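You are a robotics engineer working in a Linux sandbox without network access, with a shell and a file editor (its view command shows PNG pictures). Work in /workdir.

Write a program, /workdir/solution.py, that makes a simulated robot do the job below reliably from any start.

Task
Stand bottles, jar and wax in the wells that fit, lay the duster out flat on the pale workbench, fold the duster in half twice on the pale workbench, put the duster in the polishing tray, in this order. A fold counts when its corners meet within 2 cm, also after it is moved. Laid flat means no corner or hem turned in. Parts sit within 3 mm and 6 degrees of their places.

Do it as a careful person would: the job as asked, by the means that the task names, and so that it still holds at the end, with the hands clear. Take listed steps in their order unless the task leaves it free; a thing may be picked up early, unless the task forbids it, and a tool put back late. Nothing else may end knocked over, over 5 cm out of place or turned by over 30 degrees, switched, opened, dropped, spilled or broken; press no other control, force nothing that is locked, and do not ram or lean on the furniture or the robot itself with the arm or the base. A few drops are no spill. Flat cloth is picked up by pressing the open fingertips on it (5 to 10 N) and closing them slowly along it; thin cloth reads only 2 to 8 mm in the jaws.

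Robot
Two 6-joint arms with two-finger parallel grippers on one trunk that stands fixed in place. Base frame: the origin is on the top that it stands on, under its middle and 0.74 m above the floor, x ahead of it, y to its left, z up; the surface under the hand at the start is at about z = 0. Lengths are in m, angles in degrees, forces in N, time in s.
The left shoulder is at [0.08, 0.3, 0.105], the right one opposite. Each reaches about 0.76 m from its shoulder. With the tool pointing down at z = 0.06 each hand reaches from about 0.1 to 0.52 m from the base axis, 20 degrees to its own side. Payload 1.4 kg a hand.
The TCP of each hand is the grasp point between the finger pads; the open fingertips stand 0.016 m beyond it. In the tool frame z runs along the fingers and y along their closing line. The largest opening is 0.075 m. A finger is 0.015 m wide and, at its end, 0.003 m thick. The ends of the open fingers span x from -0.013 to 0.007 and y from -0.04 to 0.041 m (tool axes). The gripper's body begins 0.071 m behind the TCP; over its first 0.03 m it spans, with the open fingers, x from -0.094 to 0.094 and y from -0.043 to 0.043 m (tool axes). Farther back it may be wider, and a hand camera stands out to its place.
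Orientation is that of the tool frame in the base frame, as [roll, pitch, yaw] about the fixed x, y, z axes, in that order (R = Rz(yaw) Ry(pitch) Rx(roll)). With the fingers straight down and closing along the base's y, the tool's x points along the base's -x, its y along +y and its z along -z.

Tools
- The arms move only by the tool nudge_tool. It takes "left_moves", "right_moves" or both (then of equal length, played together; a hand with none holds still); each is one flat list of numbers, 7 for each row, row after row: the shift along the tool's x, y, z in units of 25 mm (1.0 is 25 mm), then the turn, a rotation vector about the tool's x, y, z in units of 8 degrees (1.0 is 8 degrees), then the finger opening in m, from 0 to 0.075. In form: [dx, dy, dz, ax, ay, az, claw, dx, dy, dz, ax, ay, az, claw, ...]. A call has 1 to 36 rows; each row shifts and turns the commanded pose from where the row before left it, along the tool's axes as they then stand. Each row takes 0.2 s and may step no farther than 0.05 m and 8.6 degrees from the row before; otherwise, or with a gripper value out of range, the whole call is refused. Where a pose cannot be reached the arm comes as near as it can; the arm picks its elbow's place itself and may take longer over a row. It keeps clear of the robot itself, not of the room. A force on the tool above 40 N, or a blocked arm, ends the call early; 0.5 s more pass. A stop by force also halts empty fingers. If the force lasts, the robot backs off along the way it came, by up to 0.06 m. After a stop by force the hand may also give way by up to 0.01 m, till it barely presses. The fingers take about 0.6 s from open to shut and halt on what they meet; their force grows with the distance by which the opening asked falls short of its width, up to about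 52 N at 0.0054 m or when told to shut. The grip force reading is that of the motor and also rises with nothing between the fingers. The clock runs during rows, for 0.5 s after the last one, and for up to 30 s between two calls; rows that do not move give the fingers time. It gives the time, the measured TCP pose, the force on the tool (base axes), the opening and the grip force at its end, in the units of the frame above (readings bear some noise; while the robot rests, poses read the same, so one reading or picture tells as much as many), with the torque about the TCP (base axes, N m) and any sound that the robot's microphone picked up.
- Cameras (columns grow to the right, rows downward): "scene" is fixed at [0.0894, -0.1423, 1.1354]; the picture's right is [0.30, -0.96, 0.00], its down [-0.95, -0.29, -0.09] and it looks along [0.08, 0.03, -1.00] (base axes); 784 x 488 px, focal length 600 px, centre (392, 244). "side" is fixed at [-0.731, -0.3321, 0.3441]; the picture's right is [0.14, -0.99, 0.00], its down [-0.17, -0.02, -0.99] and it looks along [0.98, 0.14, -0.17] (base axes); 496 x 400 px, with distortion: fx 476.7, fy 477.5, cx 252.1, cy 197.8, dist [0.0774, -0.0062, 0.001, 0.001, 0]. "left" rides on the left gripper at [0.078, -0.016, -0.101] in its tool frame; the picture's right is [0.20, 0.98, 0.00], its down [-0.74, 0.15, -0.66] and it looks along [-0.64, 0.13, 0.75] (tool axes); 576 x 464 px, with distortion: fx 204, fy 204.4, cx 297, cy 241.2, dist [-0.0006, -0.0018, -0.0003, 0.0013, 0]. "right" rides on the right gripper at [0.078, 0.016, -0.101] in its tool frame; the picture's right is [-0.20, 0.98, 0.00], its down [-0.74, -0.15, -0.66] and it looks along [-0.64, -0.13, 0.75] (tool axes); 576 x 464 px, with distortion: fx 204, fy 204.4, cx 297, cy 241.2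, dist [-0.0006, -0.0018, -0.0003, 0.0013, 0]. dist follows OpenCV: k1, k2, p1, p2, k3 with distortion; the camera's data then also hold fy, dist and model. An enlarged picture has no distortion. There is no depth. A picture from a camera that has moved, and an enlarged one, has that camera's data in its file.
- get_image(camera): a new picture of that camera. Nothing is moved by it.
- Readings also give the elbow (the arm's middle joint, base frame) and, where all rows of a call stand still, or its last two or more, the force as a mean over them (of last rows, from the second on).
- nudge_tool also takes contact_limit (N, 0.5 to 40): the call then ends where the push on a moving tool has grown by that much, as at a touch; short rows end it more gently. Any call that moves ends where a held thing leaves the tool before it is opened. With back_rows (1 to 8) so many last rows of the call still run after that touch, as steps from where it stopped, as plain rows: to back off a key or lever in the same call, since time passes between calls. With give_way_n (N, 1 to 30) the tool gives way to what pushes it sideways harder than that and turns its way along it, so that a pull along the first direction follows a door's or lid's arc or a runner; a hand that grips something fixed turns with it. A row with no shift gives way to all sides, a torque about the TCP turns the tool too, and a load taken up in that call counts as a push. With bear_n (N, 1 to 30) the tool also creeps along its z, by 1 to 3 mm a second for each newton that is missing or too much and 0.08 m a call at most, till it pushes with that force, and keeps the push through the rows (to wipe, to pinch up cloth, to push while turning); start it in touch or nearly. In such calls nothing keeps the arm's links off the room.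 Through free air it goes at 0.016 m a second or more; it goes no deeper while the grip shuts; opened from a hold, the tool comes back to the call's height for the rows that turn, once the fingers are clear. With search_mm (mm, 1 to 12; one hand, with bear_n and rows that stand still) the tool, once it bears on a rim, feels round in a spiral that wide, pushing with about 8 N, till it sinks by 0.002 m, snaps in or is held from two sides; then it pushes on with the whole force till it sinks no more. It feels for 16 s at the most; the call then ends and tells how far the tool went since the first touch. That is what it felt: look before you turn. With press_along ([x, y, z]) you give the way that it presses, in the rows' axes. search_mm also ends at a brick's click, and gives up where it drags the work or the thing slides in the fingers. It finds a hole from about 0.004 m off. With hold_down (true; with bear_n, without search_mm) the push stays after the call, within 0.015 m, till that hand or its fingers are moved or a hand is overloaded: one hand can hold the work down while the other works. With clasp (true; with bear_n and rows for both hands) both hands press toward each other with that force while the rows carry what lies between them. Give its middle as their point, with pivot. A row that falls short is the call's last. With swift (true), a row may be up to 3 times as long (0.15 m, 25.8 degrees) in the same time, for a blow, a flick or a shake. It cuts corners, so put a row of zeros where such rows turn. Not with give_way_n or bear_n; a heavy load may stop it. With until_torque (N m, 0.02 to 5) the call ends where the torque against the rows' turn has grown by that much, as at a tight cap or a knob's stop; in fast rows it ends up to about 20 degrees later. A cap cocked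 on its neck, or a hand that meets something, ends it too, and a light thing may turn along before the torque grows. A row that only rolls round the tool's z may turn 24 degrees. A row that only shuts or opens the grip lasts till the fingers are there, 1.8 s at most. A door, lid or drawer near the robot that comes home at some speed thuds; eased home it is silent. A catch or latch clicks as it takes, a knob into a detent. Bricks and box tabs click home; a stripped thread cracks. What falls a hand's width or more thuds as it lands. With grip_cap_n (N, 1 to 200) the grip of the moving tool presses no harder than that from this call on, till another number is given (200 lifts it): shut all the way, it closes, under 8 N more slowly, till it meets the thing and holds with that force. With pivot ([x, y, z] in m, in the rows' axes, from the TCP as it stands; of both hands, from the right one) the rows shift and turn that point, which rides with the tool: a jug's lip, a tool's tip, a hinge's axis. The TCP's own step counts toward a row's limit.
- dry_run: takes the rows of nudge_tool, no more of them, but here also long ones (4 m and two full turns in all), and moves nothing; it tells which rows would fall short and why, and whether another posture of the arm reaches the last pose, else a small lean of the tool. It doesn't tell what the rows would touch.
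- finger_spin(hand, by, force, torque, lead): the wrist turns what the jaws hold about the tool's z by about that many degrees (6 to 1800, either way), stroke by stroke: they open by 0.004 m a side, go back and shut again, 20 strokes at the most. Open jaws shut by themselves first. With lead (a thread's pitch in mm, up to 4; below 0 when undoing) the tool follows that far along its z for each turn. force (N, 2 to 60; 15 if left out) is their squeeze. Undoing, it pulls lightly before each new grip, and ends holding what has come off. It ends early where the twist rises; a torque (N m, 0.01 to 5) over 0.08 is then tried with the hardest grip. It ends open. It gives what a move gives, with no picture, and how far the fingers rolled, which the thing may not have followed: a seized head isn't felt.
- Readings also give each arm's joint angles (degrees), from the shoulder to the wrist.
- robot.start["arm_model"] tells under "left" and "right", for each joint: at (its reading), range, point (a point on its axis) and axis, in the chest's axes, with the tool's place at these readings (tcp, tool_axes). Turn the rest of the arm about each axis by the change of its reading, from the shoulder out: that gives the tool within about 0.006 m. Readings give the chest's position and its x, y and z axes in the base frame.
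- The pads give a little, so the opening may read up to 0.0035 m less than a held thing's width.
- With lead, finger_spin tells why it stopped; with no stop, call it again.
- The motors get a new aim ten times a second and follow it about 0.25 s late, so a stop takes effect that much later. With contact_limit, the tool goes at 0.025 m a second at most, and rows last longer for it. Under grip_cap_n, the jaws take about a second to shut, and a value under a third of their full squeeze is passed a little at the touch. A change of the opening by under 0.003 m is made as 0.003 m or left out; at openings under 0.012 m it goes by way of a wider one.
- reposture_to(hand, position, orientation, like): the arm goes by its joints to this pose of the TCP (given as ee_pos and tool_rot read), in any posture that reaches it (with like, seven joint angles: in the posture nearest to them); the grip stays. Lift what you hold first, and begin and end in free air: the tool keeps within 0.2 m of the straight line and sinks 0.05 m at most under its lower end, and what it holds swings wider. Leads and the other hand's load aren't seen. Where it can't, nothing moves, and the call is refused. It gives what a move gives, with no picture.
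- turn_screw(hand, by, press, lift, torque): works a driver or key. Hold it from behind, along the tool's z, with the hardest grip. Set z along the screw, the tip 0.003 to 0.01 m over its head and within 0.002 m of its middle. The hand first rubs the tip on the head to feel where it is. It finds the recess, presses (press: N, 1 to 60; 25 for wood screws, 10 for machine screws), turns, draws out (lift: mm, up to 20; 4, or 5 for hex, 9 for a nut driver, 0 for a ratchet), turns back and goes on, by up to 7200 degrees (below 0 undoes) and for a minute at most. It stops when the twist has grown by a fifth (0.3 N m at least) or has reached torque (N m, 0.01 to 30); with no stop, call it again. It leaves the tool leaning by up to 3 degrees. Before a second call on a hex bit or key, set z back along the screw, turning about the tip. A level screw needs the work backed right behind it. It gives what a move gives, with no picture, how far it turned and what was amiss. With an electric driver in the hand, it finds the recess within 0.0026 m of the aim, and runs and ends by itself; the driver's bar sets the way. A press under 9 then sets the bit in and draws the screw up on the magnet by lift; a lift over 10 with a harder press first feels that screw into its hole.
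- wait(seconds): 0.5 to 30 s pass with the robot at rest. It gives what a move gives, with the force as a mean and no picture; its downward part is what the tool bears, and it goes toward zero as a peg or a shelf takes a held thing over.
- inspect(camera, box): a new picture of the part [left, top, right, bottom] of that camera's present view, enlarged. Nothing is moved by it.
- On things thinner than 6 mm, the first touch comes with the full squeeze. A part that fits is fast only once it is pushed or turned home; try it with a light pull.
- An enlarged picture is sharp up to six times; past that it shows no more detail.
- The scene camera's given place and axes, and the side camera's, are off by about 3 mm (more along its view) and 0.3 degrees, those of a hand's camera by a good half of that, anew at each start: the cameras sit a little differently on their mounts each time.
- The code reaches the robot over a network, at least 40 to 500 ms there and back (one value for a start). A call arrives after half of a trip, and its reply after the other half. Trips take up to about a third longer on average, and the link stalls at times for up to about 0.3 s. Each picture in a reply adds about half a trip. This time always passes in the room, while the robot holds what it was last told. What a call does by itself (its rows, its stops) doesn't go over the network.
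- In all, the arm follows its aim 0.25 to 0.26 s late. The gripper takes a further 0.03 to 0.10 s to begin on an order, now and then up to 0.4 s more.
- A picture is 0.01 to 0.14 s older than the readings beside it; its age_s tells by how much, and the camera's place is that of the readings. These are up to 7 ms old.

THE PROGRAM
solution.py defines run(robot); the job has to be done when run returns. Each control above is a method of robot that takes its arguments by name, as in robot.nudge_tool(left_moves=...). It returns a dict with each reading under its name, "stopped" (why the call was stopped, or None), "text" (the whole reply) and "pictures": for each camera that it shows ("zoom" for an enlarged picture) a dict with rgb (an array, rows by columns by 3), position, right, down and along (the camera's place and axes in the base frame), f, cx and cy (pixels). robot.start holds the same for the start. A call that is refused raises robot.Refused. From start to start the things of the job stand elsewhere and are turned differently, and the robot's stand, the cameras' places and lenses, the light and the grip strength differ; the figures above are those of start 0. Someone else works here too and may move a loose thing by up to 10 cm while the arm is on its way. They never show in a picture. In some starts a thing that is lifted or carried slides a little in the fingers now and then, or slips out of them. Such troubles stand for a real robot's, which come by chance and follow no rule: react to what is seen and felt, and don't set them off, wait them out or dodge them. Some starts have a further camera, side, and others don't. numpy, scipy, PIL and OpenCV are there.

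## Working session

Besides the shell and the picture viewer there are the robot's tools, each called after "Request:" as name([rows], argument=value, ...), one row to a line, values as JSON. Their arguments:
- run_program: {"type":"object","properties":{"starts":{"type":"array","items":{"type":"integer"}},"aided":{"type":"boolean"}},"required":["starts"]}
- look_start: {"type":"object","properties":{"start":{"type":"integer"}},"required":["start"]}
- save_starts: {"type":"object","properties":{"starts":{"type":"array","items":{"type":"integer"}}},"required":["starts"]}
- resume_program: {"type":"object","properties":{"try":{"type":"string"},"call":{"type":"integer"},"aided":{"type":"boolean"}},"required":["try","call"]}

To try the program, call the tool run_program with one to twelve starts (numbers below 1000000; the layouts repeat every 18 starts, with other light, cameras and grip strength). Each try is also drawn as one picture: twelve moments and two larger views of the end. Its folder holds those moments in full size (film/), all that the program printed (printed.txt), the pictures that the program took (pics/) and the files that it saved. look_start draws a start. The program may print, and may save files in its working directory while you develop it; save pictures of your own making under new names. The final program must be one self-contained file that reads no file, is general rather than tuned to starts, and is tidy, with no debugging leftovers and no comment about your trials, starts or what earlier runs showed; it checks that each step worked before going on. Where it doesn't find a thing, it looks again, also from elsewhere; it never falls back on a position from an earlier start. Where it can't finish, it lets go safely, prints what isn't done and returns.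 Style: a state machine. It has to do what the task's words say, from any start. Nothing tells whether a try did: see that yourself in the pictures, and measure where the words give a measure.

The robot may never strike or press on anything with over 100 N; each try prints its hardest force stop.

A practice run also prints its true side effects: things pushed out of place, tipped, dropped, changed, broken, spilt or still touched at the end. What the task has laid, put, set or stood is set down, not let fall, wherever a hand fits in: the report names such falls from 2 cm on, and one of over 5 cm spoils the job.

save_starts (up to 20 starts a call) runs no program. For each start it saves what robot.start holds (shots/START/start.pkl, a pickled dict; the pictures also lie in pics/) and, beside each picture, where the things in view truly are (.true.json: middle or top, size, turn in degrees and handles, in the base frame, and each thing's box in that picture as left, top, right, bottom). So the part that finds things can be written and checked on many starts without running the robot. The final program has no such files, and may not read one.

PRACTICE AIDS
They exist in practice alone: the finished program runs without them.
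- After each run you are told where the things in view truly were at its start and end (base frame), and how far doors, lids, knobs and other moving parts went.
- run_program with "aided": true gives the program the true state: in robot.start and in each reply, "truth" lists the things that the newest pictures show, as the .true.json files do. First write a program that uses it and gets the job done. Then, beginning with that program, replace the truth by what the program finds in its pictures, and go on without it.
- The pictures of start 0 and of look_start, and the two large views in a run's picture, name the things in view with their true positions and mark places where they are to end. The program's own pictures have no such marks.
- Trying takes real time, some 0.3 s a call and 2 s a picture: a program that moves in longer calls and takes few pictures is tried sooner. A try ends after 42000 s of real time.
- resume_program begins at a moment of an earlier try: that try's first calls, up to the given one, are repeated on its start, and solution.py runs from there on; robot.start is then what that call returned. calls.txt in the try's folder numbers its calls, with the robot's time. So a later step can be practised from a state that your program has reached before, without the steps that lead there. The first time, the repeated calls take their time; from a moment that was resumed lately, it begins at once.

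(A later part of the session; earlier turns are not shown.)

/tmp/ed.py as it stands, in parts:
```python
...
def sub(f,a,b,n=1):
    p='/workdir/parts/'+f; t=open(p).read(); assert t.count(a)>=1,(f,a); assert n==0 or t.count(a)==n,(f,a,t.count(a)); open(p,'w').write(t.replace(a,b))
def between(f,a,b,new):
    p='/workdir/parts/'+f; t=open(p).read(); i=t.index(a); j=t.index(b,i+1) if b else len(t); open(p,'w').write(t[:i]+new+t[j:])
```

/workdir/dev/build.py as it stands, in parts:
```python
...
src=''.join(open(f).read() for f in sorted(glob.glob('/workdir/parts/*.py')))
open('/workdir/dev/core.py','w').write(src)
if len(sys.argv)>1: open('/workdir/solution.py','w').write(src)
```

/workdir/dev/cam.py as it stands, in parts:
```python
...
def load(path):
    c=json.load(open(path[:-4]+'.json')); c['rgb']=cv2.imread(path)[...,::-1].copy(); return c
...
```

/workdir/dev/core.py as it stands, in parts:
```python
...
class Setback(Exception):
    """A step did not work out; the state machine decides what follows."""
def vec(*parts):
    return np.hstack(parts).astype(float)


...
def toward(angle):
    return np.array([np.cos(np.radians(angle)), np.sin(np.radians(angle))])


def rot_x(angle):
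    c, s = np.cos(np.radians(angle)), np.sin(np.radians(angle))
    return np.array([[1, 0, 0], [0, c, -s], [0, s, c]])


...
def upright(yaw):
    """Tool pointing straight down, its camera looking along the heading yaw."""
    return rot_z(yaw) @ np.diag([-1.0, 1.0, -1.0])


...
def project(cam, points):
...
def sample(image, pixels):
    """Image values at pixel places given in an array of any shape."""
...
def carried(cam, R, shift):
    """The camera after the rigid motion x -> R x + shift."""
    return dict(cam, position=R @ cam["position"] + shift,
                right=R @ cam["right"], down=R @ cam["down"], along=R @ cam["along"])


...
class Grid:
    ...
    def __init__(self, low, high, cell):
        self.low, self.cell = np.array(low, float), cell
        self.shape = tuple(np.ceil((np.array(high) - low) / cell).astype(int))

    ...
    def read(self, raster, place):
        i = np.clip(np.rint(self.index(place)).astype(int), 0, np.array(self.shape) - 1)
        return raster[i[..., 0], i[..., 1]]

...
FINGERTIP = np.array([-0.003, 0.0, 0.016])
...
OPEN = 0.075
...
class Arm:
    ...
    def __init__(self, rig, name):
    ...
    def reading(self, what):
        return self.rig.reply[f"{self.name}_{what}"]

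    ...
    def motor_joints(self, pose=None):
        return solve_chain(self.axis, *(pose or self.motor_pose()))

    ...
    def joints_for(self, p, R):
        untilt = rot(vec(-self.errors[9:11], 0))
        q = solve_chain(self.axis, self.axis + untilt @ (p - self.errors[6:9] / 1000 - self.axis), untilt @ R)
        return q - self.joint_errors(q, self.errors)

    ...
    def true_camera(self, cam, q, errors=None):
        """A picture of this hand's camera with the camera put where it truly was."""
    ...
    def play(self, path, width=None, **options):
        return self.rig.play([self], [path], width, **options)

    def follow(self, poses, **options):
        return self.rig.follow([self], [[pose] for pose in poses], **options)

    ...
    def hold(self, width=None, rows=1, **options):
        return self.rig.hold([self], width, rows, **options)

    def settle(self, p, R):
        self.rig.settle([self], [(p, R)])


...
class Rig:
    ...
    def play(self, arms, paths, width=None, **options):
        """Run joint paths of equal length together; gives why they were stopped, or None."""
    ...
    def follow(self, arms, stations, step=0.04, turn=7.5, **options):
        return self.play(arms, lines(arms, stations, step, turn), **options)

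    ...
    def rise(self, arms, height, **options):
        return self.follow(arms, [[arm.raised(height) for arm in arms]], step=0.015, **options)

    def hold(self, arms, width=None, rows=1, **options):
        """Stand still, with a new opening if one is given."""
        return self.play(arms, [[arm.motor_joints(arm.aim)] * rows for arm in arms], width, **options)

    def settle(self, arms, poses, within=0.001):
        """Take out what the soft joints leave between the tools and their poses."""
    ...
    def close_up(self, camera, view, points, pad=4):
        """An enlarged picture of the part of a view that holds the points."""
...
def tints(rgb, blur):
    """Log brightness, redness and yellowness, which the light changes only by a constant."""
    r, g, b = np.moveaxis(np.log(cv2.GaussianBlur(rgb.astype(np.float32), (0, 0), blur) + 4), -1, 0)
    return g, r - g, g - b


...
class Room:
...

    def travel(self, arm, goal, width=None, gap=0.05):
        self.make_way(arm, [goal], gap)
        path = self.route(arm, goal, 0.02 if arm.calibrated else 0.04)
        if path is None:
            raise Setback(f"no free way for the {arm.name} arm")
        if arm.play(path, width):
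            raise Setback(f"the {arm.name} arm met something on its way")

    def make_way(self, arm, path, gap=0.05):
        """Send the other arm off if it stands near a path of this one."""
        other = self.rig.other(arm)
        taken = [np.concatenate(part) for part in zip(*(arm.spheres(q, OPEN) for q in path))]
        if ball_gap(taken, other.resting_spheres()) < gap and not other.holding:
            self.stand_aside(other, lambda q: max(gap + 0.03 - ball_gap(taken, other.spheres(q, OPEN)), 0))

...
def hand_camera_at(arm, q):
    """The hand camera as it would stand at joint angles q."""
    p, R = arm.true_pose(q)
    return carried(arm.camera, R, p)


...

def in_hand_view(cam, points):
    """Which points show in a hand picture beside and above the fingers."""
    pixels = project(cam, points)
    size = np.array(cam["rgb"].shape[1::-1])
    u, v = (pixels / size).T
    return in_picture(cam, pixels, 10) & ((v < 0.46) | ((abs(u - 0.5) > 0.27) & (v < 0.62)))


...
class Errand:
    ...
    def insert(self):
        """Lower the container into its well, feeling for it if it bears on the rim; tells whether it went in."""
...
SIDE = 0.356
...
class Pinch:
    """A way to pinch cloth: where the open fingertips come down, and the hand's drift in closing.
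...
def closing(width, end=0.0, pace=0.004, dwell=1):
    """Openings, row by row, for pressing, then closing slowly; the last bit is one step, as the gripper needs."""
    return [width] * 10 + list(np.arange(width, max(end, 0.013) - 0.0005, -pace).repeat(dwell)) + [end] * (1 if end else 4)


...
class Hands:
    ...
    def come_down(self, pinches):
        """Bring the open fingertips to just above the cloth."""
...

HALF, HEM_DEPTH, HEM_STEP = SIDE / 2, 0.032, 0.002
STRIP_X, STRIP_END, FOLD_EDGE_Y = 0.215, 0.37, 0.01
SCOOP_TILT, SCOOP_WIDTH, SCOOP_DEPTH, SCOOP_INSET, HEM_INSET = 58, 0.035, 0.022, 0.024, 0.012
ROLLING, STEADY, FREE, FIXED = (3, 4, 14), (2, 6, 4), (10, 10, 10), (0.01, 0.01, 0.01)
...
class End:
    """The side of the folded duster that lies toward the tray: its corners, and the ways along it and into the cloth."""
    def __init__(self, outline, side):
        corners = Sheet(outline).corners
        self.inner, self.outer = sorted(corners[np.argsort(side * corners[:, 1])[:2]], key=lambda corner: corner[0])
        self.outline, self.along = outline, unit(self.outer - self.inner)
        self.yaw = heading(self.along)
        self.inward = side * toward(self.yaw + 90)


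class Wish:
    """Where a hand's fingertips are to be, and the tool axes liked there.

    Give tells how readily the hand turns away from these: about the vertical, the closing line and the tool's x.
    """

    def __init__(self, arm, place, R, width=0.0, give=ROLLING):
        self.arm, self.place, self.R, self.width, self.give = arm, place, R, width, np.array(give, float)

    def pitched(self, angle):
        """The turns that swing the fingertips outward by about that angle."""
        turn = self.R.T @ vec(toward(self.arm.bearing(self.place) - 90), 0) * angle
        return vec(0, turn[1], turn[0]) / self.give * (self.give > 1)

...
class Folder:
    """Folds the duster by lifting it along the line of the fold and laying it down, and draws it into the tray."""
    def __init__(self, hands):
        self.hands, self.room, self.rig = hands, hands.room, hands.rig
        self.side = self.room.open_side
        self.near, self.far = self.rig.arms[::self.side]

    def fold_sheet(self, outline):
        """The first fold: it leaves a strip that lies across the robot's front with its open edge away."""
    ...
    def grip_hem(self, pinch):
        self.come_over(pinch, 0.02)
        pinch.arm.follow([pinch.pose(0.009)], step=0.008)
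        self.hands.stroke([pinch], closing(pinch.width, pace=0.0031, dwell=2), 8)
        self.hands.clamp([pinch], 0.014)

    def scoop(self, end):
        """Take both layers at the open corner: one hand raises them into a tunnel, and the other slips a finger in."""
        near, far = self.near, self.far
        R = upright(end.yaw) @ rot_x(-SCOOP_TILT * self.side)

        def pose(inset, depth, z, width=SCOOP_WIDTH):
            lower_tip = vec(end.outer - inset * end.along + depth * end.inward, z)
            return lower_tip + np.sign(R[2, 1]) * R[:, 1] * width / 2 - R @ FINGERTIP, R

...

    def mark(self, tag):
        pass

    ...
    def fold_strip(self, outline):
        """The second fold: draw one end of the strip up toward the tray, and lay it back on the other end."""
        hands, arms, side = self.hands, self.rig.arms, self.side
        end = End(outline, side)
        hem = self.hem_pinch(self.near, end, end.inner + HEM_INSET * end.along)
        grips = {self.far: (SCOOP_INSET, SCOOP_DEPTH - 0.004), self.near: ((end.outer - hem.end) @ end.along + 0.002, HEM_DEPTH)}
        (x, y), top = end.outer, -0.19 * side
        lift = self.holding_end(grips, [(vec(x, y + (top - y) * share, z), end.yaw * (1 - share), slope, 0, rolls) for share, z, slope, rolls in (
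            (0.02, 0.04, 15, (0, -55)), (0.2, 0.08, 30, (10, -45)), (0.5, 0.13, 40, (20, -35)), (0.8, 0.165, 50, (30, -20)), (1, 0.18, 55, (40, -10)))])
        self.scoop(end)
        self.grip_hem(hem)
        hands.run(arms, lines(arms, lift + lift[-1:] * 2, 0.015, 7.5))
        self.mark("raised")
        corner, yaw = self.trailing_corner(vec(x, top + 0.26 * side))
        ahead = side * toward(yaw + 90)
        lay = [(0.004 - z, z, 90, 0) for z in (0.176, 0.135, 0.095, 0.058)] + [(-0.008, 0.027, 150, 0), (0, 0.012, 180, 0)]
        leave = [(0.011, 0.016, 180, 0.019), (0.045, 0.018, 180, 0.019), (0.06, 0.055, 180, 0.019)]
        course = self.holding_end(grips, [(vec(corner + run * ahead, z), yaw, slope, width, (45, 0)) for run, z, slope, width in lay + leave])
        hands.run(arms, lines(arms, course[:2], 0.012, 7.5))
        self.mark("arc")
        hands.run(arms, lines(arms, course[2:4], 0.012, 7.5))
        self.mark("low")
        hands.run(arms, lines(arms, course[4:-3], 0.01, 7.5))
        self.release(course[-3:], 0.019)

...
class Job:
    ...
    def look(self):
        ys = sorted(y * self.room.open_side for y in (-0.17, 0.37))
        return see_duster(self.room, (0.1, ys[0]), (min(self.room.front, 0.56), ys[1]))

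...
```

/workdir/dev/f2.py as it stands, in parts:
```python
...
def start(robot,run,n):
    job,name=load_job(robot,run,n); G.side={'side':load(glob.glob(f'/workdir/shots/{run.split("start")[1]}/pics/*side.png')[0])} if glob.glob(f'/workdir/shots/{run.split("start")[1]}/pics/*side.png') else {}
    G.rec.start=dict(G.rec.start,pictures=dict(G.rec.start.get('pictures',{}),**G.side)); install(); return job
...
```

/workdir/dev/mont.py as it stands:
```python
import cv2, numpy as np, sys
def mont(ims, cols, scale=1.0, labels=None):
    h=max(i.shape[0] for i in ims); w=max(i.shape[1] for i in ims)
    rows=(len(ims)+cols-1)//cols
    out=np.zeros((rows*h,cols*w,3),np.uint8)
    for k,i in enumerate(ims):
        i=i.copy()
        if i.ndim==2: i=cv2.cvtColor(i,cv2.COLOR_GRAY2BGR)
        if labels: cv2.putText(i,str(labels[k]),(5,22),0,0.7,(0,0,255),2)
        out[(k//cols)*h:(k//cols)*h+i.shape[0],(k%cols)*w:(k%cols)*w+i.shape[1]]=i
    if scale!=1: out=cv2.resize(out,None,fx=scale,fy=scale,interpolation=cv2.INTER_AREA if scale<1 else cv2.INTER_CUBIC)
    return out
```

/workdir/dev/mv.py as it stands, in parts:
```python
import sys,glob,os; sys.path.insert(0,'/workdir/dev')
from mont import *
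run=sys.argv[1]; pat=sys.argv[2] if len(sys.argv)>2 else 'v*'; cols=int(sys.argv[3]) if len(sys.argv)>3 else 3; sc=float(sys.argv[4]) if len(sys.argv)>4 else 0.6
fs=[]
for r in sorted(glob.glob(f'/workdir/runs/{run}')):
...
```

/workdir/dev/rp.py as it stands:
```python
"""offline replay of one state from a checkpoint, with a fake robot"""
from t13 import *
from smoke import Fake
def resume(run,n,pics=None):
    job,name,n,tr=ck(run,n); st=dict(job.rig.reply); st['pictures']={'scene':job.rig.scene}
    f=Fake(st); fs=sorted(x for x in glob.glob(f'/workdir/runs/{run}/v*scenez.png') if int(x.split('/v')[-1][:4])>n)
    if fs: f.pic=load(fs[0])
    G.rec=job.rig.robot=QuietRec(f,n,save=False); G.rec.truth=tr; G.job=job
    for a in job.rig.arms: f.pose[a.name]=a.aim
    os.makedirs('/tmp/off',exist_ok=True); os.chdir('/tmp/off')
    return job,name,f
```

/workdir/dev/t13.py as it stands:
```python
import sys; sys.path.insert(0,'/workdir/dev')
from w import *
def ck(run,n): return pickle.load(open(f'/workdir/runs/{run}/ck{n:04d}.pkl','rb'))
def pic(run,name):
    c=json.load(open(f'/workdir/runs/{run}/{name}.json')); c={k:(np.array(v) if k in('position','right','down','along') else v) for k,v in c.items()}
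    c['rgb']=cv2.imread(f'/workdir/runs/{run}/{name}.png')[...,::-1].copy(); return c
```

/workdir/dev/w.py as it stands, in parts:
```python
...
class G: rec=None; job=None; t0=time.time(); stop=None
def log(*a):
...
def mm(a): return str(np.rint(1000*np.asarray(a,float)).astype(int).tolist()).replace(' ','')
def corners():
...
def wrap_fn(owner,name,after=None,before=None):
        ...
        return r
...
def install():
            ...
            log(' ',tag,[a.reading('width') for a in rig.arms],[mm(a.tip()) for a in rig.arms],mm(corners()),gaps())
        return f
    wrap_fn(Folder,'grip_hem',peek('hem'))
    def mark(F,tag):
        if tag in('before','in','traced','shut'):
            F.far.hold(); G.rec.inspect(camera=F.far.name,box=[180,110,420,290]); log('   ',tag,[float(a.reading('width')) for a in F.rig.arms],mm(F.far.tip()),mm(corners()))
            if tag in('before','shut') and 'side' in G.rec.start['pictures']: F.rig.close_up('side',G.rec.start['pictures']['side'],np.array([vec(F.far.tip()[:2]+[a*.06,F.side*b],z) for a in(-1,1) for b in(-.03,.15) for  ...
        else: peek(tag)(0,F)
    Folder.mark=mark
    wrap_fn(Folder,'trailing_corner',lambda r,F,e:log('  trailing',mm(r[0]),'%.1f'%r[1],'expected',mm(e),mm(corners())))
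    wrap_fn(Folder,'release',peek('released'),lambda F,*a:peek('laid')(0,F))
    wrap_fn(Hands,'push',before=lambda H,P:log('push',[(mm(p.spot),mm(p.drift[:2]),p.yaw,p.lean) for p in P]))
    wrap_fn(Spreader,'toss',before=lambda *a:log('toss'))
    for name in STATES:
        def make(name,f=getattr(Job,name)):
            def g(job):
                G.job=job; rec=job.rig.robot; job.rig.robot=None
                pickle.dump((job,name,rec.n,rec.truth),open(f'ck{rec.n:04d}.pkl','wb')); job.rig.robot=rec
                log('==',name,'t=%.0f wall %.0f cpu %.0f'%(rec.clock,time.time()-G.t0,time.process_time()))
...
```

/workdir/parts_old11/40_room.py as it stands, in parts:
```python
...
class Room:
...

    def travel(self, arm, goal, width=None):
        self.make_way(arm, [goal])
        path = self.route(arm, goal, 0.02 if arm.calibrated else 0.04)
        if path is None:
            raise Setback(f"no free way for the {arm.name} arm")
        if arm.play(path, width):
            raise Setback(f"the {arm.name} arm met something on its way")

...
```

View /workdir/view/m.png

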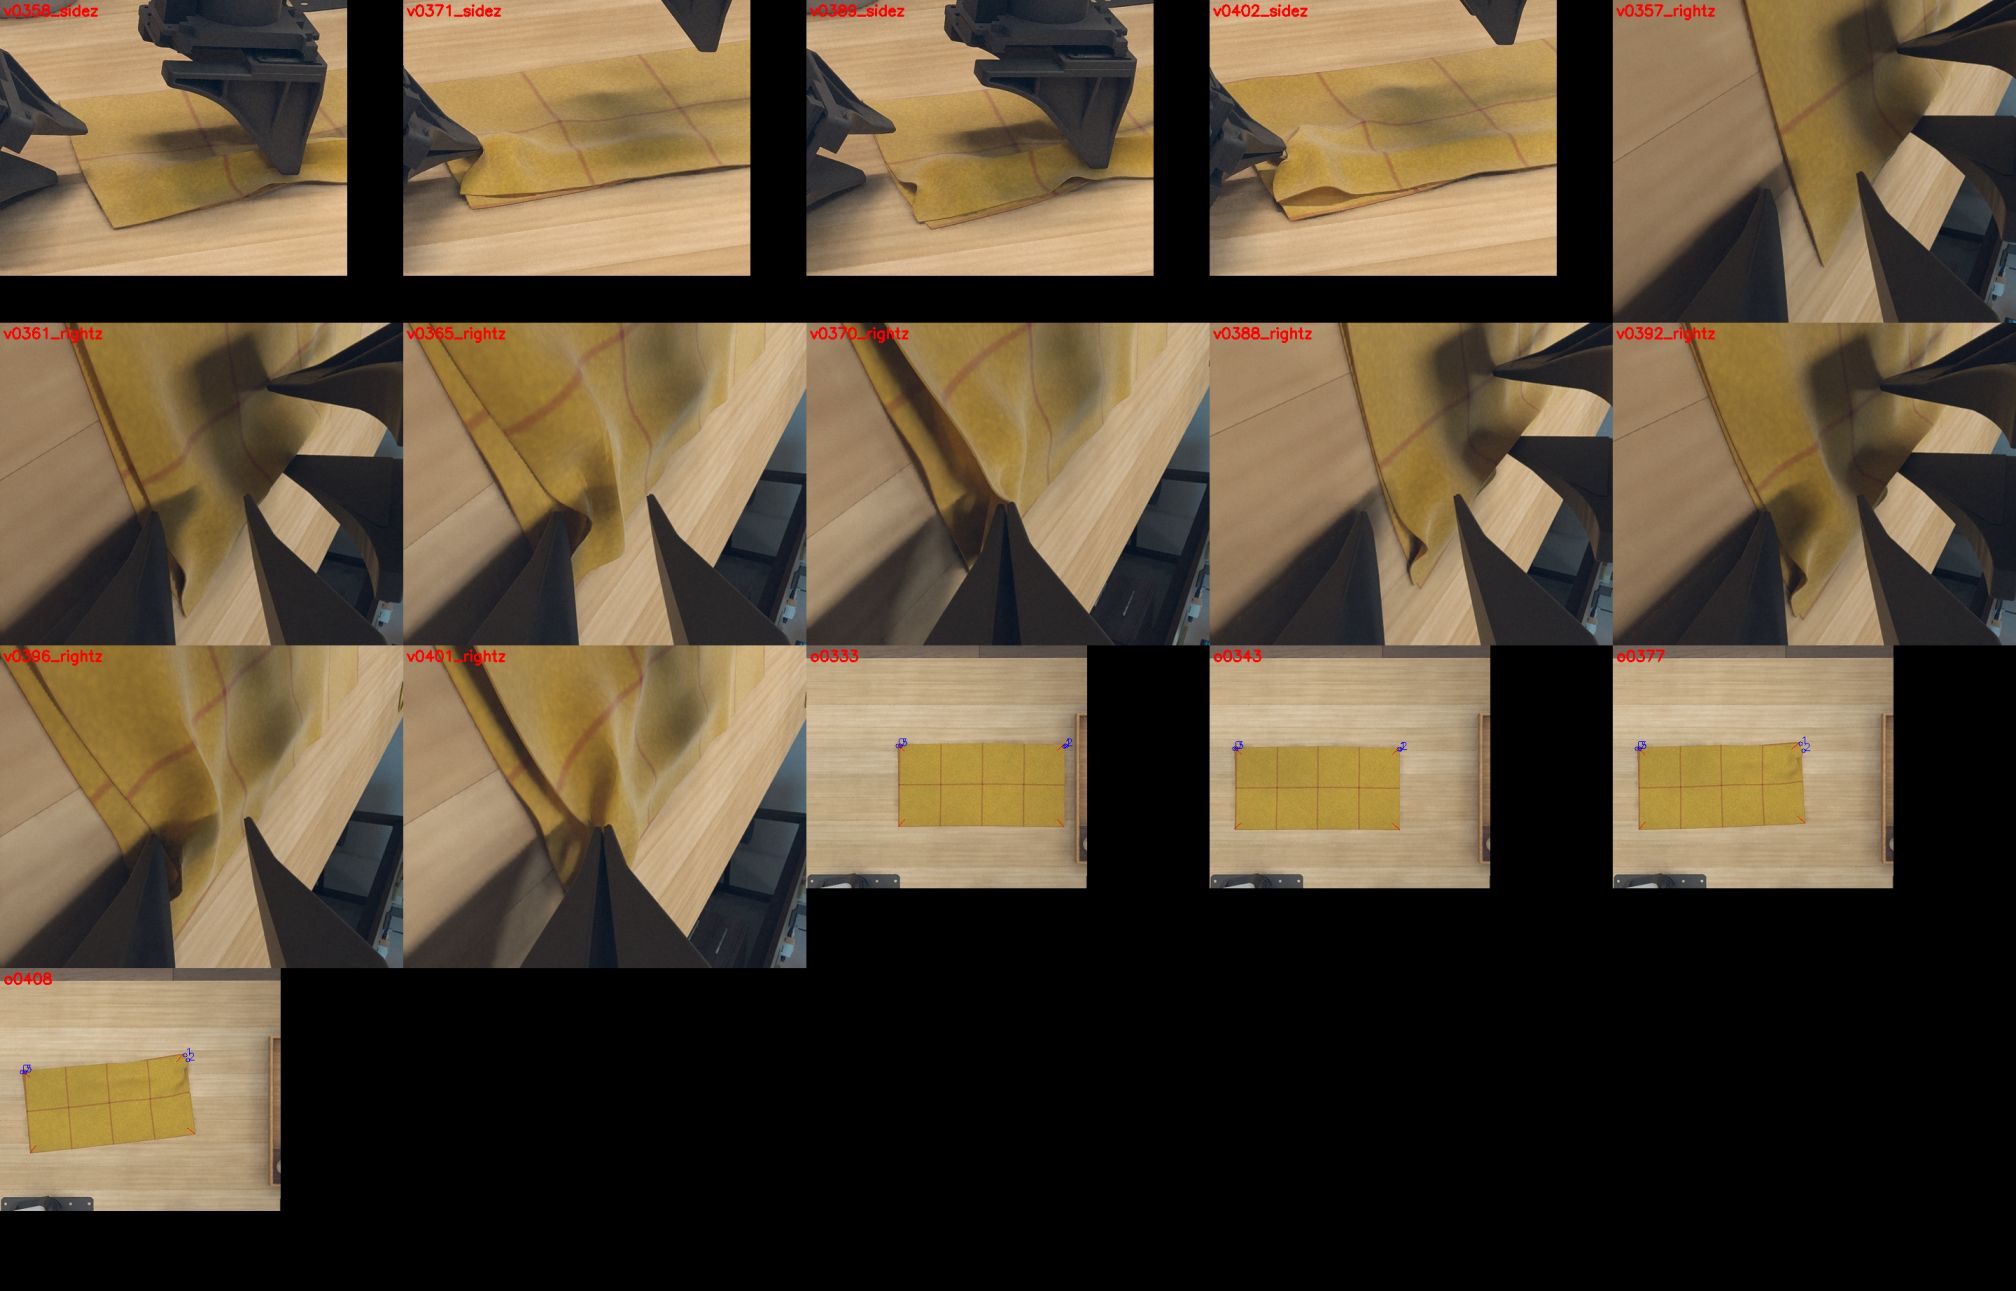

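```bash
cd /workdir
grep -E 'lift|M1' runs/105_start9/log.txt | cut -c1-200; python3 dev/mv.py 105_start9 'v*side*' 4 0.9
```

```text
352 M1 [201,-59] 0.0019 [[372,276,1],[371,-80,1],[360,-87,6],[374,267,5]]
355   lift [0.0019, 0.0198] ['[242,-50,82]', '[281,-218,525]'] [[371,264,1],[356,-92,1],[348,-99,11],[372,256,5]] [356, 363, 9, 14, 348, 355]
358   lift [0.0019, 0.0198] ['[250,-19,163]', '[281,-218,525]'] [[373,233,1],[232,-46,12],[243,-84,48],[372,224,5]] [312, 345, 9, 53, 304, 336]
362   lift [0.0019, 0.0198] ['[262,20,232]', '[281,-218,525]'] [[369,204,1],[203,24,91],[213,-45,133],[368,195,4]] [260, 322, 9, 81, 253, 313]
366   lift [0.0019, 0.0198] ['[261,50,283]', '[281,-218,525]'] [[358,168,1],[214,83,147],[191,14,194],[357,160,5]] [221, 298, 9, 86, 215, 290]
6
```

View /workdir/view/m.png

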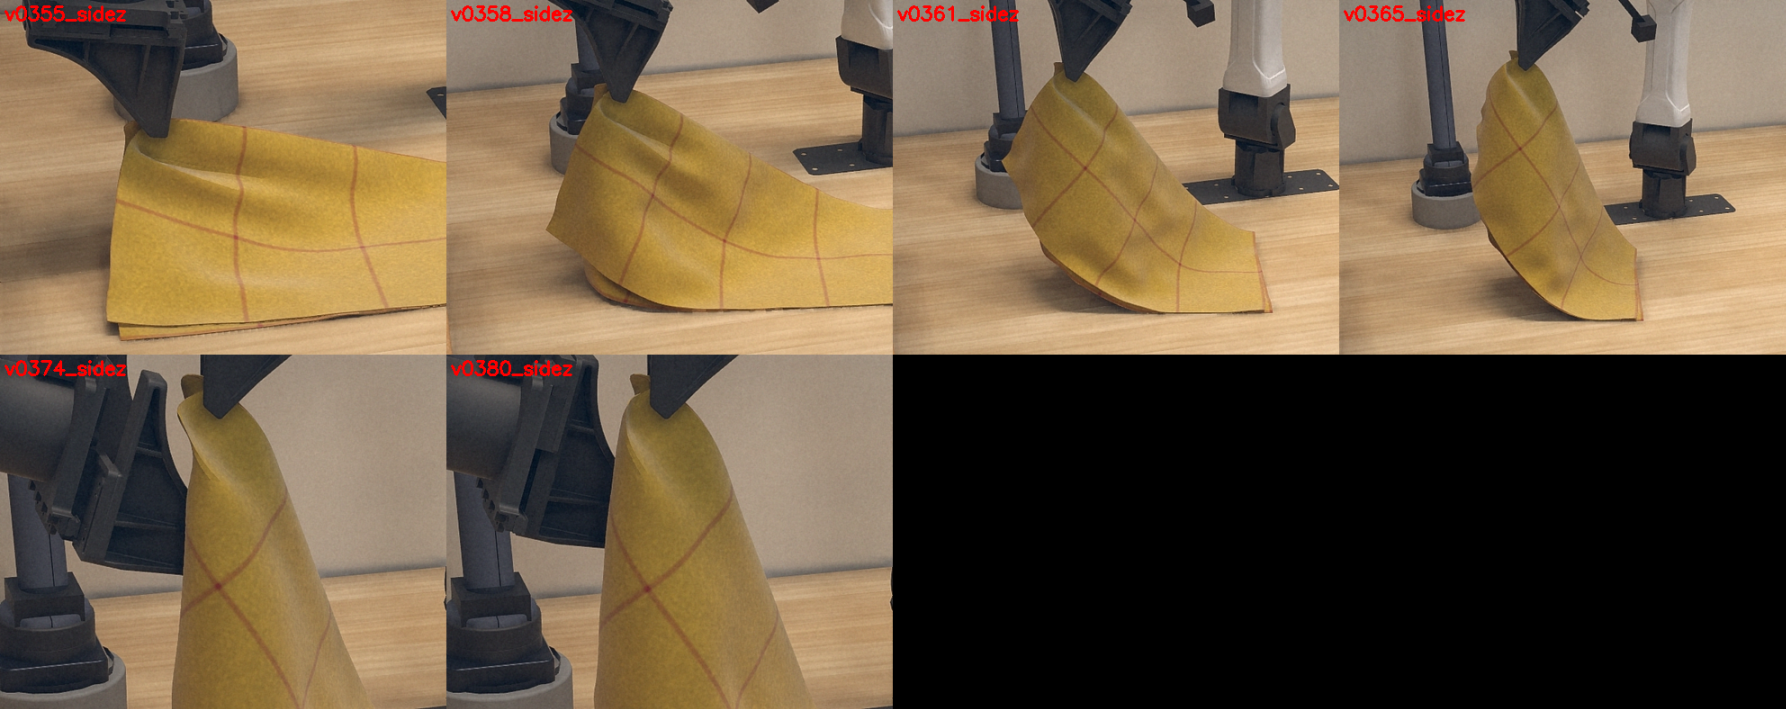

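```bash
cd /workdir; python3 dev/mv.py 106_start9 'v0347*,v0349*,v0356*,v0361*,v0384*,v0386*,v0392*,v0397*' 4 0.95
```

```text
8
```

View /workdir/view/m.png

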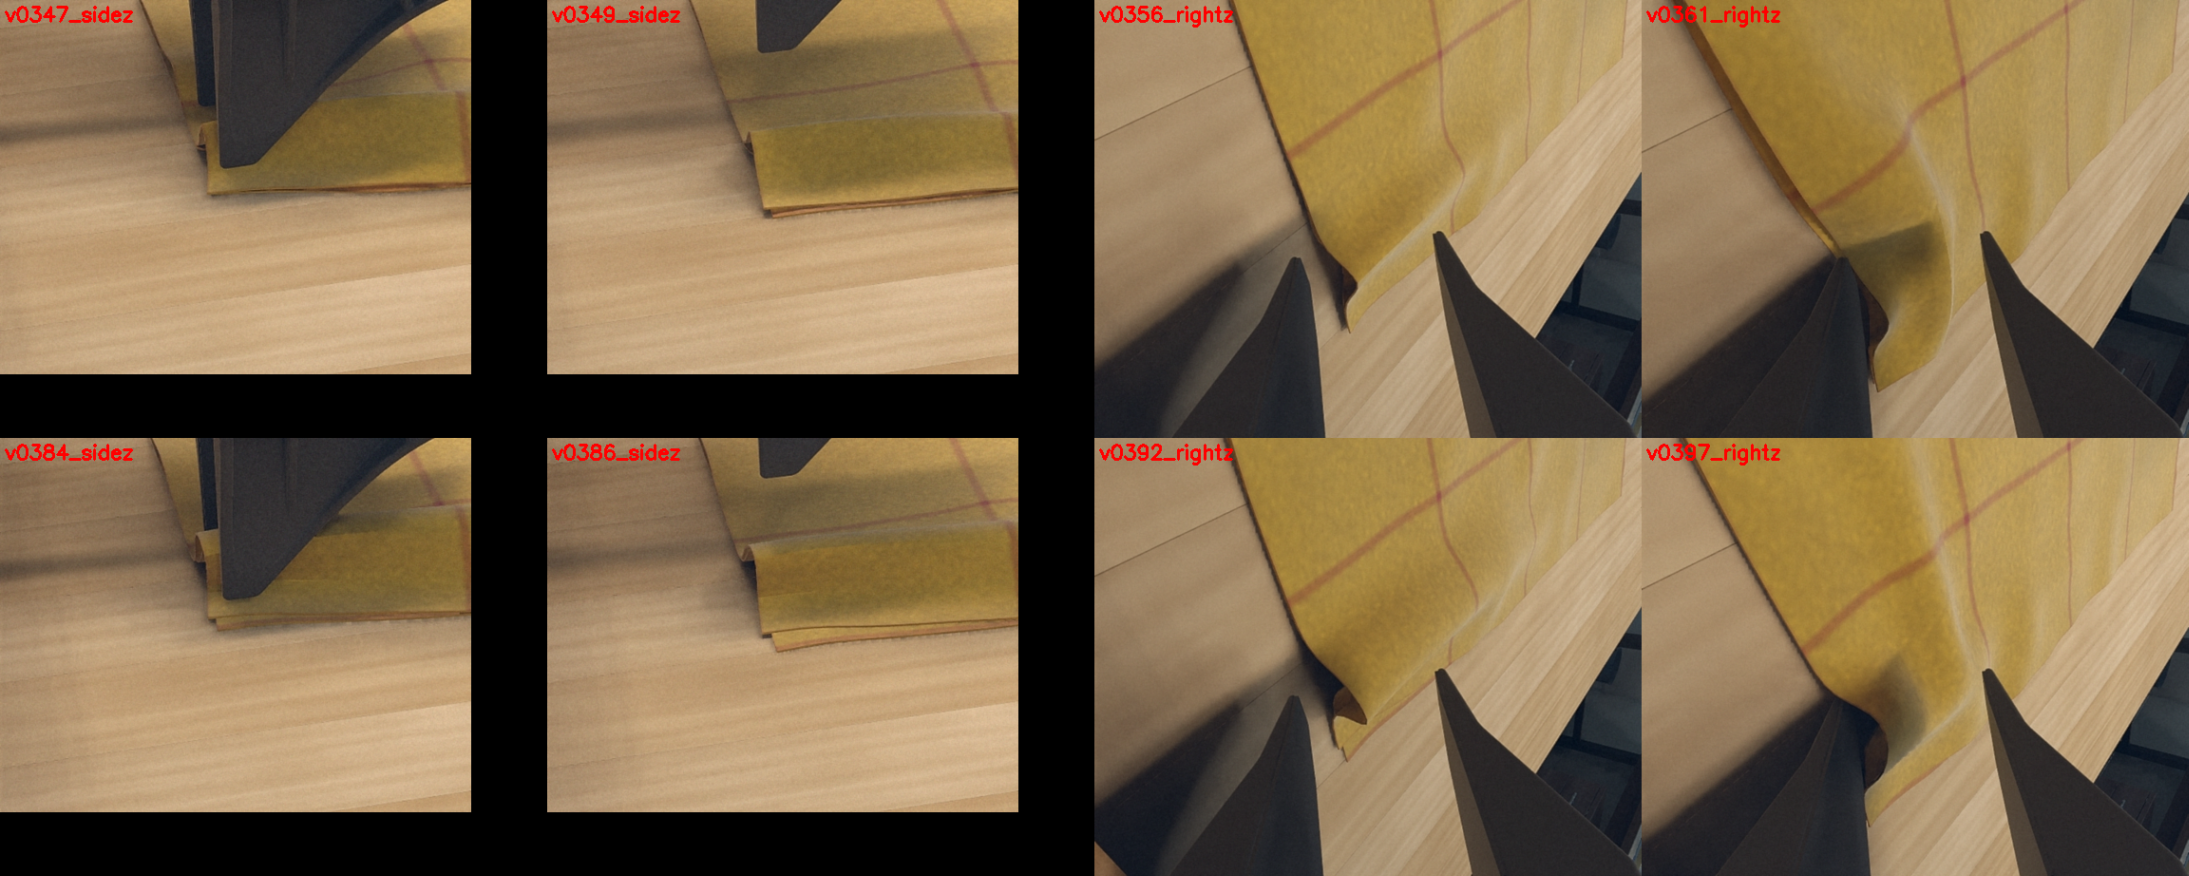

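```bash
cd /workdir; cat > /tmp/k.py <<'E'
from rp import *
job,name,f=resume('085_start9',330); F=job.folder; arm=F.far
for n,y0,pts in((356,-0.068,[(1316,232),(1338,255),(1357,290),(1348,310),(1350,332),(1297,258)]),(392,-0.088,[(1308,650-438),(1345,685-438),(1365,720-438),(1335,715-438),(1345,760-438),(1295,697-438)])):
    J=json.load(open(f'/workdir/runs/106_start9/v0{n}_rightz.json')); cam=load(f'/workdir/runs/106_start9/v0{n}_rightz.png')
    job.rig.reply=J['r']; cam=arm.true_camera(cam,arm.motor_joints()); k=cam['rgb'].shape[1]/547
    print(n,mm(arm.tip()),J['truth'] and '')
    for u,v in pts:
        d=cam['along']+cam['right']*((u-1094)*k-cam['cx'])/cam['f']+cam['down']*(v*k-cam['cy'])/cam['f']
        print('  ',u,v,mm(cam['position']+d*(y0-cam['position'][1])/d[1]),' z=2:',mm(cam['position']+d*(0.002-cam['position'][2])/d[2]))
E
dev/py /tmp/k.py
```

```text
356 [322,-75,28] 
   1316 232 [320,-68,-1]  z=2: [318,-71,2]
   1338 255 [328,-68,6]  z=2: [332,-64,2]
   1357 290 [343,-68,11]  z=2: [352,-60,2]
   1348 310 [356,-68,3]  z=2: [357,-67,2]
   1350 332 [369,-68,0]  z=2: [367,-70,2]
   1297 258 [336,-68,-18]  z=2: [321,-82,2]
392 [322,-95,28] 
   1308 212 [312,-88,-2]  z=2: [310,-91,2]
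   1345 247 [324,-88,11]  z=2: [331,-80,2]
   1365 282 [337,-88,16]  z=2: [352,-74,2]
   1335 277 [339,-88,1]  z=2: [339,-89,2]
   1345 322 [364,-88,-1]  z=2: [360,-91,2]
   1295 259 [337,-88,-19]  z=2: [321,-103,2]
```

```bash
cd /workdir; grep -n -A14 '^def tints' parts/*.py; grep -n -A10 '^def finger_mask' parts/*.py; cat > /tmp/k.py <<'E'
from rp import *
job,name,f=resume('085_start9',330); F=job.folder; arm=F.far; ims=[]
for run,n,c in((106,356,(0.366,-0.065)),(106,392,(0.367,-0.086)),(107,357,(0.367,-0.004)),(107,388,(0.377,0.0))):
    J=json.load(open(f'/workdir/runs/{run}_start9/v0{n}_rightz.json')); cam=load(f'/workdir/runs/{run}_start9/v0{n}_rightz.png')
    job.rig.reply=J['r']; cam=arm.true_camera(cam,arm.motor_joints())
    A,Z=np.meshgrid(np.arange(0.1,-0.015,-0.0004),np.arange(0.035,-0.015,-0.0004))
    P=np.dstack([c[0]-A,c[1]+0*A,Z]); rgb=sample(cam['rgb'],project(cam,P)); T=tints(rgb,0.7)
    g=lambda a,lo,hi:cv2.cvtColor(np.clip((a-lo)/(hi-lo)*255,0,255).astype(np.uint8),cv2.COLOR_GRAY2BGR)
    ims.append(np.hstack([rgb[...,::-1],g(T[2],0,1.2),g(T[1],0,0.8),g(rgb[...,1].astype(float)-rgb[...,2],0,120)]))
    print(mm(cam['position']))
cv2.imwrite('/workdir/view/m.png',cv2.resize(np.vstack(ims),None,fx=1.4,fy=1.4))
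E
dev/py /tmp/k.py
```

```text
parts/30_tray.py:62:def tints(rgb, blur):
parts/30_tray.py-63-    """Log brightness, redness and yellowness, which the light changes only by a constant."""
parts/30_tray.py-64-    r, g, b = np.moveaxis(np.log(cv2.GaussianBlur(rgb.astype(np.float32), (0, 0), blur) + 4), -1, 0)
parts/30_tray.py-65-    return g, r - g, g - b
parts/30_tray.py-66-
parts/30_tray.py-67-
parts/30_tray.py-68-def edge_layers(rgb, blur):
parts/30_tray.py-69-    """The two images in which the tray's edges are sought: brightness and warmth."""
parts/30_tray.py-70-    light, red, yellow = tints(rgb, blur)
parts/30_tray.py-71-    return np.dstack([np.exp(light) / 100, 3 * red + 1.5 * yellow])
parts/30_tray.py-72-
parts/30_tray.py-73-
parts/30_tray.py-74-class Edges:
parts/30_tray.py-75-    """Points on a model's outlines, with normals, the layer that shows them and their sense."""
parts/30_tray.py-76-
parts/30_tray.py:272:def finger_mask(rgb):
parts/30_tray.py-273-    """The dark grey gripper in the lower part of a hand picture."""
parts/30_tray.py-274-    smooth = cv2.GaussianBlur(rgb.astype(np.float32), (0, 0), 1.5)
parts/30_tray.py-275-    most, least = smooth.max(2), smooth.min(2)
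parts/30_tray.py-276-    mask = (most - least < 0.22 * most + 3) & (most < 110)
parts/30_tray.py-277-    mask[:int(0.41 * len(mask))] = False
parts/30_tray.py-278-    return cv2.dilate(mask.astype(np.uint8), np.ones((9, 9), np.uint8))
parts/30_tray.py-279-
parts/30_tray.py-280-
parts/30_tray.py-281-def image_normals(cam, points, normals):
parts/30_tray.py-282-    """Unit vectors in the picture across level edges, on the side of their normals."""
[240,-159,111]
[240,-179,111]
[230,-104,92]
[242,-108,92]
```

View /workdir/view/m.png

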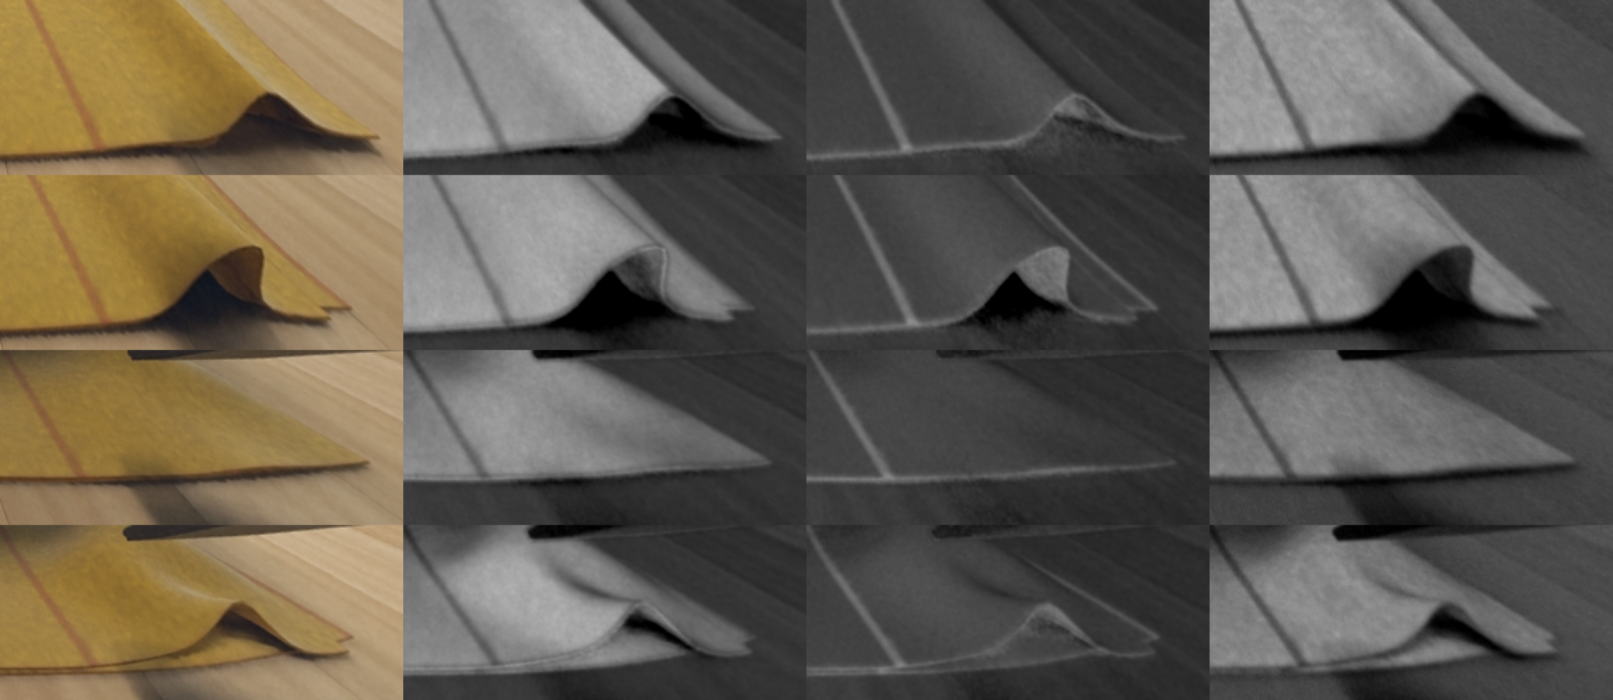

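```bash
cd /workdir
cat > /tmp/e.py <<'E'
import sys; sys.path.insert(0,'/workdir/dev')
from ed import *
f='85_fold.py'
sub(f,'SCOOP_TILT, SCOOP_WIDTH, SCOOP_DEPTH, SCOOP_INSET, HEM_INSET = 58, 0.035, 0.022, 0.024, 0.012','SCOOP_TILT, SCOOP_WIDTH, SCOOP_DEPTH, HEM_INSET = 55, 0.04, 0.021, 0.013')
sub(f,'''        self.inward = side * toward(self.yaw + 90)
''','''        self.inward = side * toward(self.yaw + 90)

    def tunnel(self, cam):
        """The place under the mouth of a tunnel near the outer corner, as a hand picture shows it, and its height."""
        insets, heights = np.arange(0.008, 0.1, 0.0005), np.arange(-0.016, 0.034, 0.0005)
        feet = self.outer - insets[:, None] * self.along
        wall = np.dstack(np.broadcast_arrays(feet[:, :1], feet[:, 1:], heights))
        yellow = tints(sample(cam["rgb"], project(cam, wall)), 1.0)[2]
        cloth = yellow > (np.median(yellow[:, :8]) + np.median(yellow[insets > 0.06, -30:])) / 2
        edge = ndimage.median_filter(heights[np.where(cloth.any(1), cloth.argmax(1), 0)], 7)
        level = np.median(edge[insets > 0.07])
        clear = ndimage.uniform_filter1d(edge, 17) - level
        k = clear.argmax()
        sight = (feet[k] - cam["position"][:2]) / (cam["position"][2] - level)
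        return feet[k] + (level - 0.001) * sight, clear[k]
''')
between(f,'    def scoop(','    def mark(','''    def raise_tunnel(self, end):
        """Stroke the open corner inward, so that both its layers stand up in a ridge that opens at the strip's end."""
        inset = next(self.stroke_insets)
        stroke = Pinch(self.far, end.outer + 0.014 * end.inward - (inset + OPEN / 2) * end.along, end.yaw + 90 * self.side, 0, OPEN,
                       -OPEN / 2 * end.along)
        self.hands.come_down([stroke])
        self.hands.stroke([stroke], closing(OPEN, 0.042, 0.005), 8)
        self.rig.rise([self.far], 0.05)

    def scoop(self, end):
        """Slip a finger into the tunnel and take both layers; gives how far from the corner that is."""
        arm, R = self.far, upright(end.yaw) @ rot_x(-SCOOP_TILT * self.side)

        def pose(place, depth, z, width=SCOOP_WIDTH):
            return vec(place + depth * end.inward, z) + np.sign(R[2, 1]) * R[:, 1] * width / 2 - R @ FINGERTIP, R

        self.room.travel(arm, arm.joints_for(*pose(end.outer + 0.01 * end.along, -0.035, 0.035)), SCOOP_WIDTH)
        mouth, height = end.tunnel(hand_close_up(self.rig, arm, [vec(end.outer - inset * end.along, z) for inset in (0, 0.1) for z in (-0.016, 0.034)]))
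        if height < 0.006:
            raise Setback("the corner's two layers did not stand up")
        arm.follow([pose(mouth, -0.02, 0.012), pose(mouth, -0.014, 0.003)], step=0.012)
        arm.settle(*pose(mouth, -0.014, 0.003))
        arm.follow([pose(mouth, SCOOP_DEPTH, 0.003)], step=0.006)
        self.mark("in")
        widths = vec(np.arange(SCOOP_WIDTH - 0.005, 0.0125, -0.005), 0, 0, 0)
        arm.play([arm.joints_for(*pose(mouth, SCOOP_DEPTH, 0.003 + 0.25 * (SCOOP_WIDTH - w), w)) for w in widths], widths)
        arm.hold(rows=2, grip_cap_n=40)
        arm.follow([pose(mouth, SCOOP_DEPTH, 0.024, 0)], step=0.01, grip_cap_n=200)
        self.mark("shut")
        arm.holding = arm.reading("width") > TWO_LAYERS
        if not arm.holding:
            arm.follow([pose(mouth, SCOOP_DEPTH, 0.008, 0)])
            arm.follow([pose(mouth, -0.02, 0.008, 0.02)], step=0.008, width=0.02)
            raise Setback("the fingers did not get both layers")
        return (end.outer - mouth) @ end.along - 0.003

''')
sub(f,'HALF, HEM_DEPTH, HEM_STEP = SIDE / 2, 0.032, 0.002','HALF, HEM_DEPTH, HEM_STEP, TWO_LAYERS = SIDE / 2, 0.032, 0.002, 0.0015')
sub(f,'''        self.near, self.far = self.rig.arms[::self.side]
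''','''        self.near, self.far = self.rig.arms[::self.side]
        self.stroke_insets = itertools.cycle((0.009, 0.015, 0.006))
''')
sub(f,'''        grips = {self.far: (SCOOP_INSET, SCOOP_DEPTH - 0.004), self.near: ((end.outer - hem.end) @ end.along + 0.002, HEM_DEPTH)}
''','''        self.raise_tunnel(end)
        grips = {self.far: (self.scoop(end), SCOOP_DEPTH - 0.003), self.near: ((end.outer - hem.end) @ end.along + 0.002, HEM_DEPTH)}
''')
sub(f,'''        self.scoop(end)
        self.grip_hem(hem)''','''        self.grip_hem(hem)''')
f='40_room.py'
sub(f,'''def in_hand_view(''','''def hand_close_up(rig, arm, points):
    """An enlarged picture of the points by a hand's camera."""
    arm.hold()
    q = arm.motor_joints()
    return arm.true_camera(rig.close_up(arm.name, hand_camera_at(arm, q), points, 12), q)


def in_hand_view(''')
f='20_arm.py'
sub(f,'''    def travel''','''    def travel''',0) if 0 else 0
sub('40_room.py','''    def travel(self, arm, goal, width=None, gap=0.05):
        self.make_way(arm, [goal], gap)''','''    def travel(self, arm, goal, width=None):
        self.make_way(arm, [goal])''')
E
python3 /tmp/e.py; python3 dev/build.py; python3 - <<'E'
p='/workdir/dev/w.py'; t=open(p).read()
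t=t.replace("    Folder.mark=mark\n","    Folder.mark=mark\n    wrap_fn(End,'tunnel',lambda r,e,cam:log('  tunnel',mm(r[0]),'h',mm(r[1]),'outer',mm(e.outer),mm(corners())))\n")
open(p,'w').write(t)
E
cat > /tmp/k2.py <<'E'
from rp import *
job,name,f=resume('085_start9',330); F=job.folder; arm=F.far
for run,n,c in((106,356,(0.366,-0.065)),(106,392,(0.367,-0.086)),(107,357,(0.367,-0.004)),(107,388,(0.377,0.0))):
    J=json.load(open(f'/workdir/runs/{run}_start9/v0{n}_rightz.json')); cam=load(f'/workdir/runs/{run}_start9/v0{n}_rightz.png')
    job.rig.reply=J['r']; cam=arm.true_camera(cam,arm.motor_joints())
    e=End.__new__(End); e.outer=vec(c); e.along=vec(1,0); r=e.tunnel(cam); print(mm(r[0]),mm(r[1]))
E
dev/py /tmp/k2.py
cat > /tmp/k.py <<'E'
from rp import *
import f2
job,name,f=resume('085_start9',330); F=job.folder; F.__init__(job.hands); G.rec.start['pictures']={'scene':job.rig.scene}; install()
if os.path.exists('/tmp/off/log.txt'): os.remove('/tmp/off/log.txt')
f.pic=carried(f.pic,np.eye(3),vec(-0.005,0.153,0))
End.tunnel=lambda e,cam:(e.outer-0.026*e.along,0.012)
import core; core.hand_picture=lambda rig,arm: f.pic
t=time.time()
try: F.fold_strip(job.look())
finally: print(time.time()-t); os.system('cut -c1-100 /tmp/off/log.txt')
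E
dev/py /tmp/k.py; sed -i 's/job=f2.start(robot,.085_start9.,330)/&; job.folder.__init__(job.hands)/' solution.py; cat solution.py
```

```text
[337,-73] 20
[328,-93] 22
[355,-7] 6
[350,-9] 9
334 see [[374,205,1],[373,-152,1],[374,-155,4],[374,199,6]] 0.51 top 0.006 share 0.50 [353,176,356,1
347     in [0.075, 0.04] [347,33,19] [[374,205,1],[373,-152,1],[374,-155,4],[374,199,6]]
352     shut [0.075, 0.0019] [347,22,24] [[374,205,1],[373,-152,1],[374,-155,4],[374,199,6]]
360   hem [0.0019, 0.0019] ['[210,33,23]', '[347,22,20]'] [[374,205,1],[373,-152,1],[374,-155,4],[37
362   raised [0.0019, 0.0019] ['[208,-172,154]', '[350,-180,165]'] [[374,205,1],[373,-152,1],[374,-1
363   trailing [373,70] 0.0 expected [373,70] [[374,205,1],[373,-152,1],[374,-155,4],[374,199,6]]
365   arc [0.0019, 0.0019] ['[208,-61,103]', '[350,-61,117]'] [[374,205,1],[373,-152,1],[374,-155,4]
367   low [0.0019, 0.0019] ['[208,16,26]', '[350,16,40]'] [[374,205,1],[373,-152,1],[374,-155,4],[37
369   laid [0.0019, 0.0019] ['[208,38,12]', '[350,52,12]'] [[374,205,1],[373,-152,1],[374,-155,4],[3
371   released [np.float64(0.019), np.float64(0.019)] ['[208,98,55]', '[350,112,55]'] [[374,205,1],[
8.985773086547852
import sys; sys.path.insert(0,'/workdir/dev')
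import f2
from w import *
def run(robot):
    job=f2.start(robot,'085_start9',330); job.folder.__init__(job.hands)
    go(job,'fold_again',stop='stow_duster',fold_again=4,park_tray=0,spread_duster=0,bring_tray=1)
```

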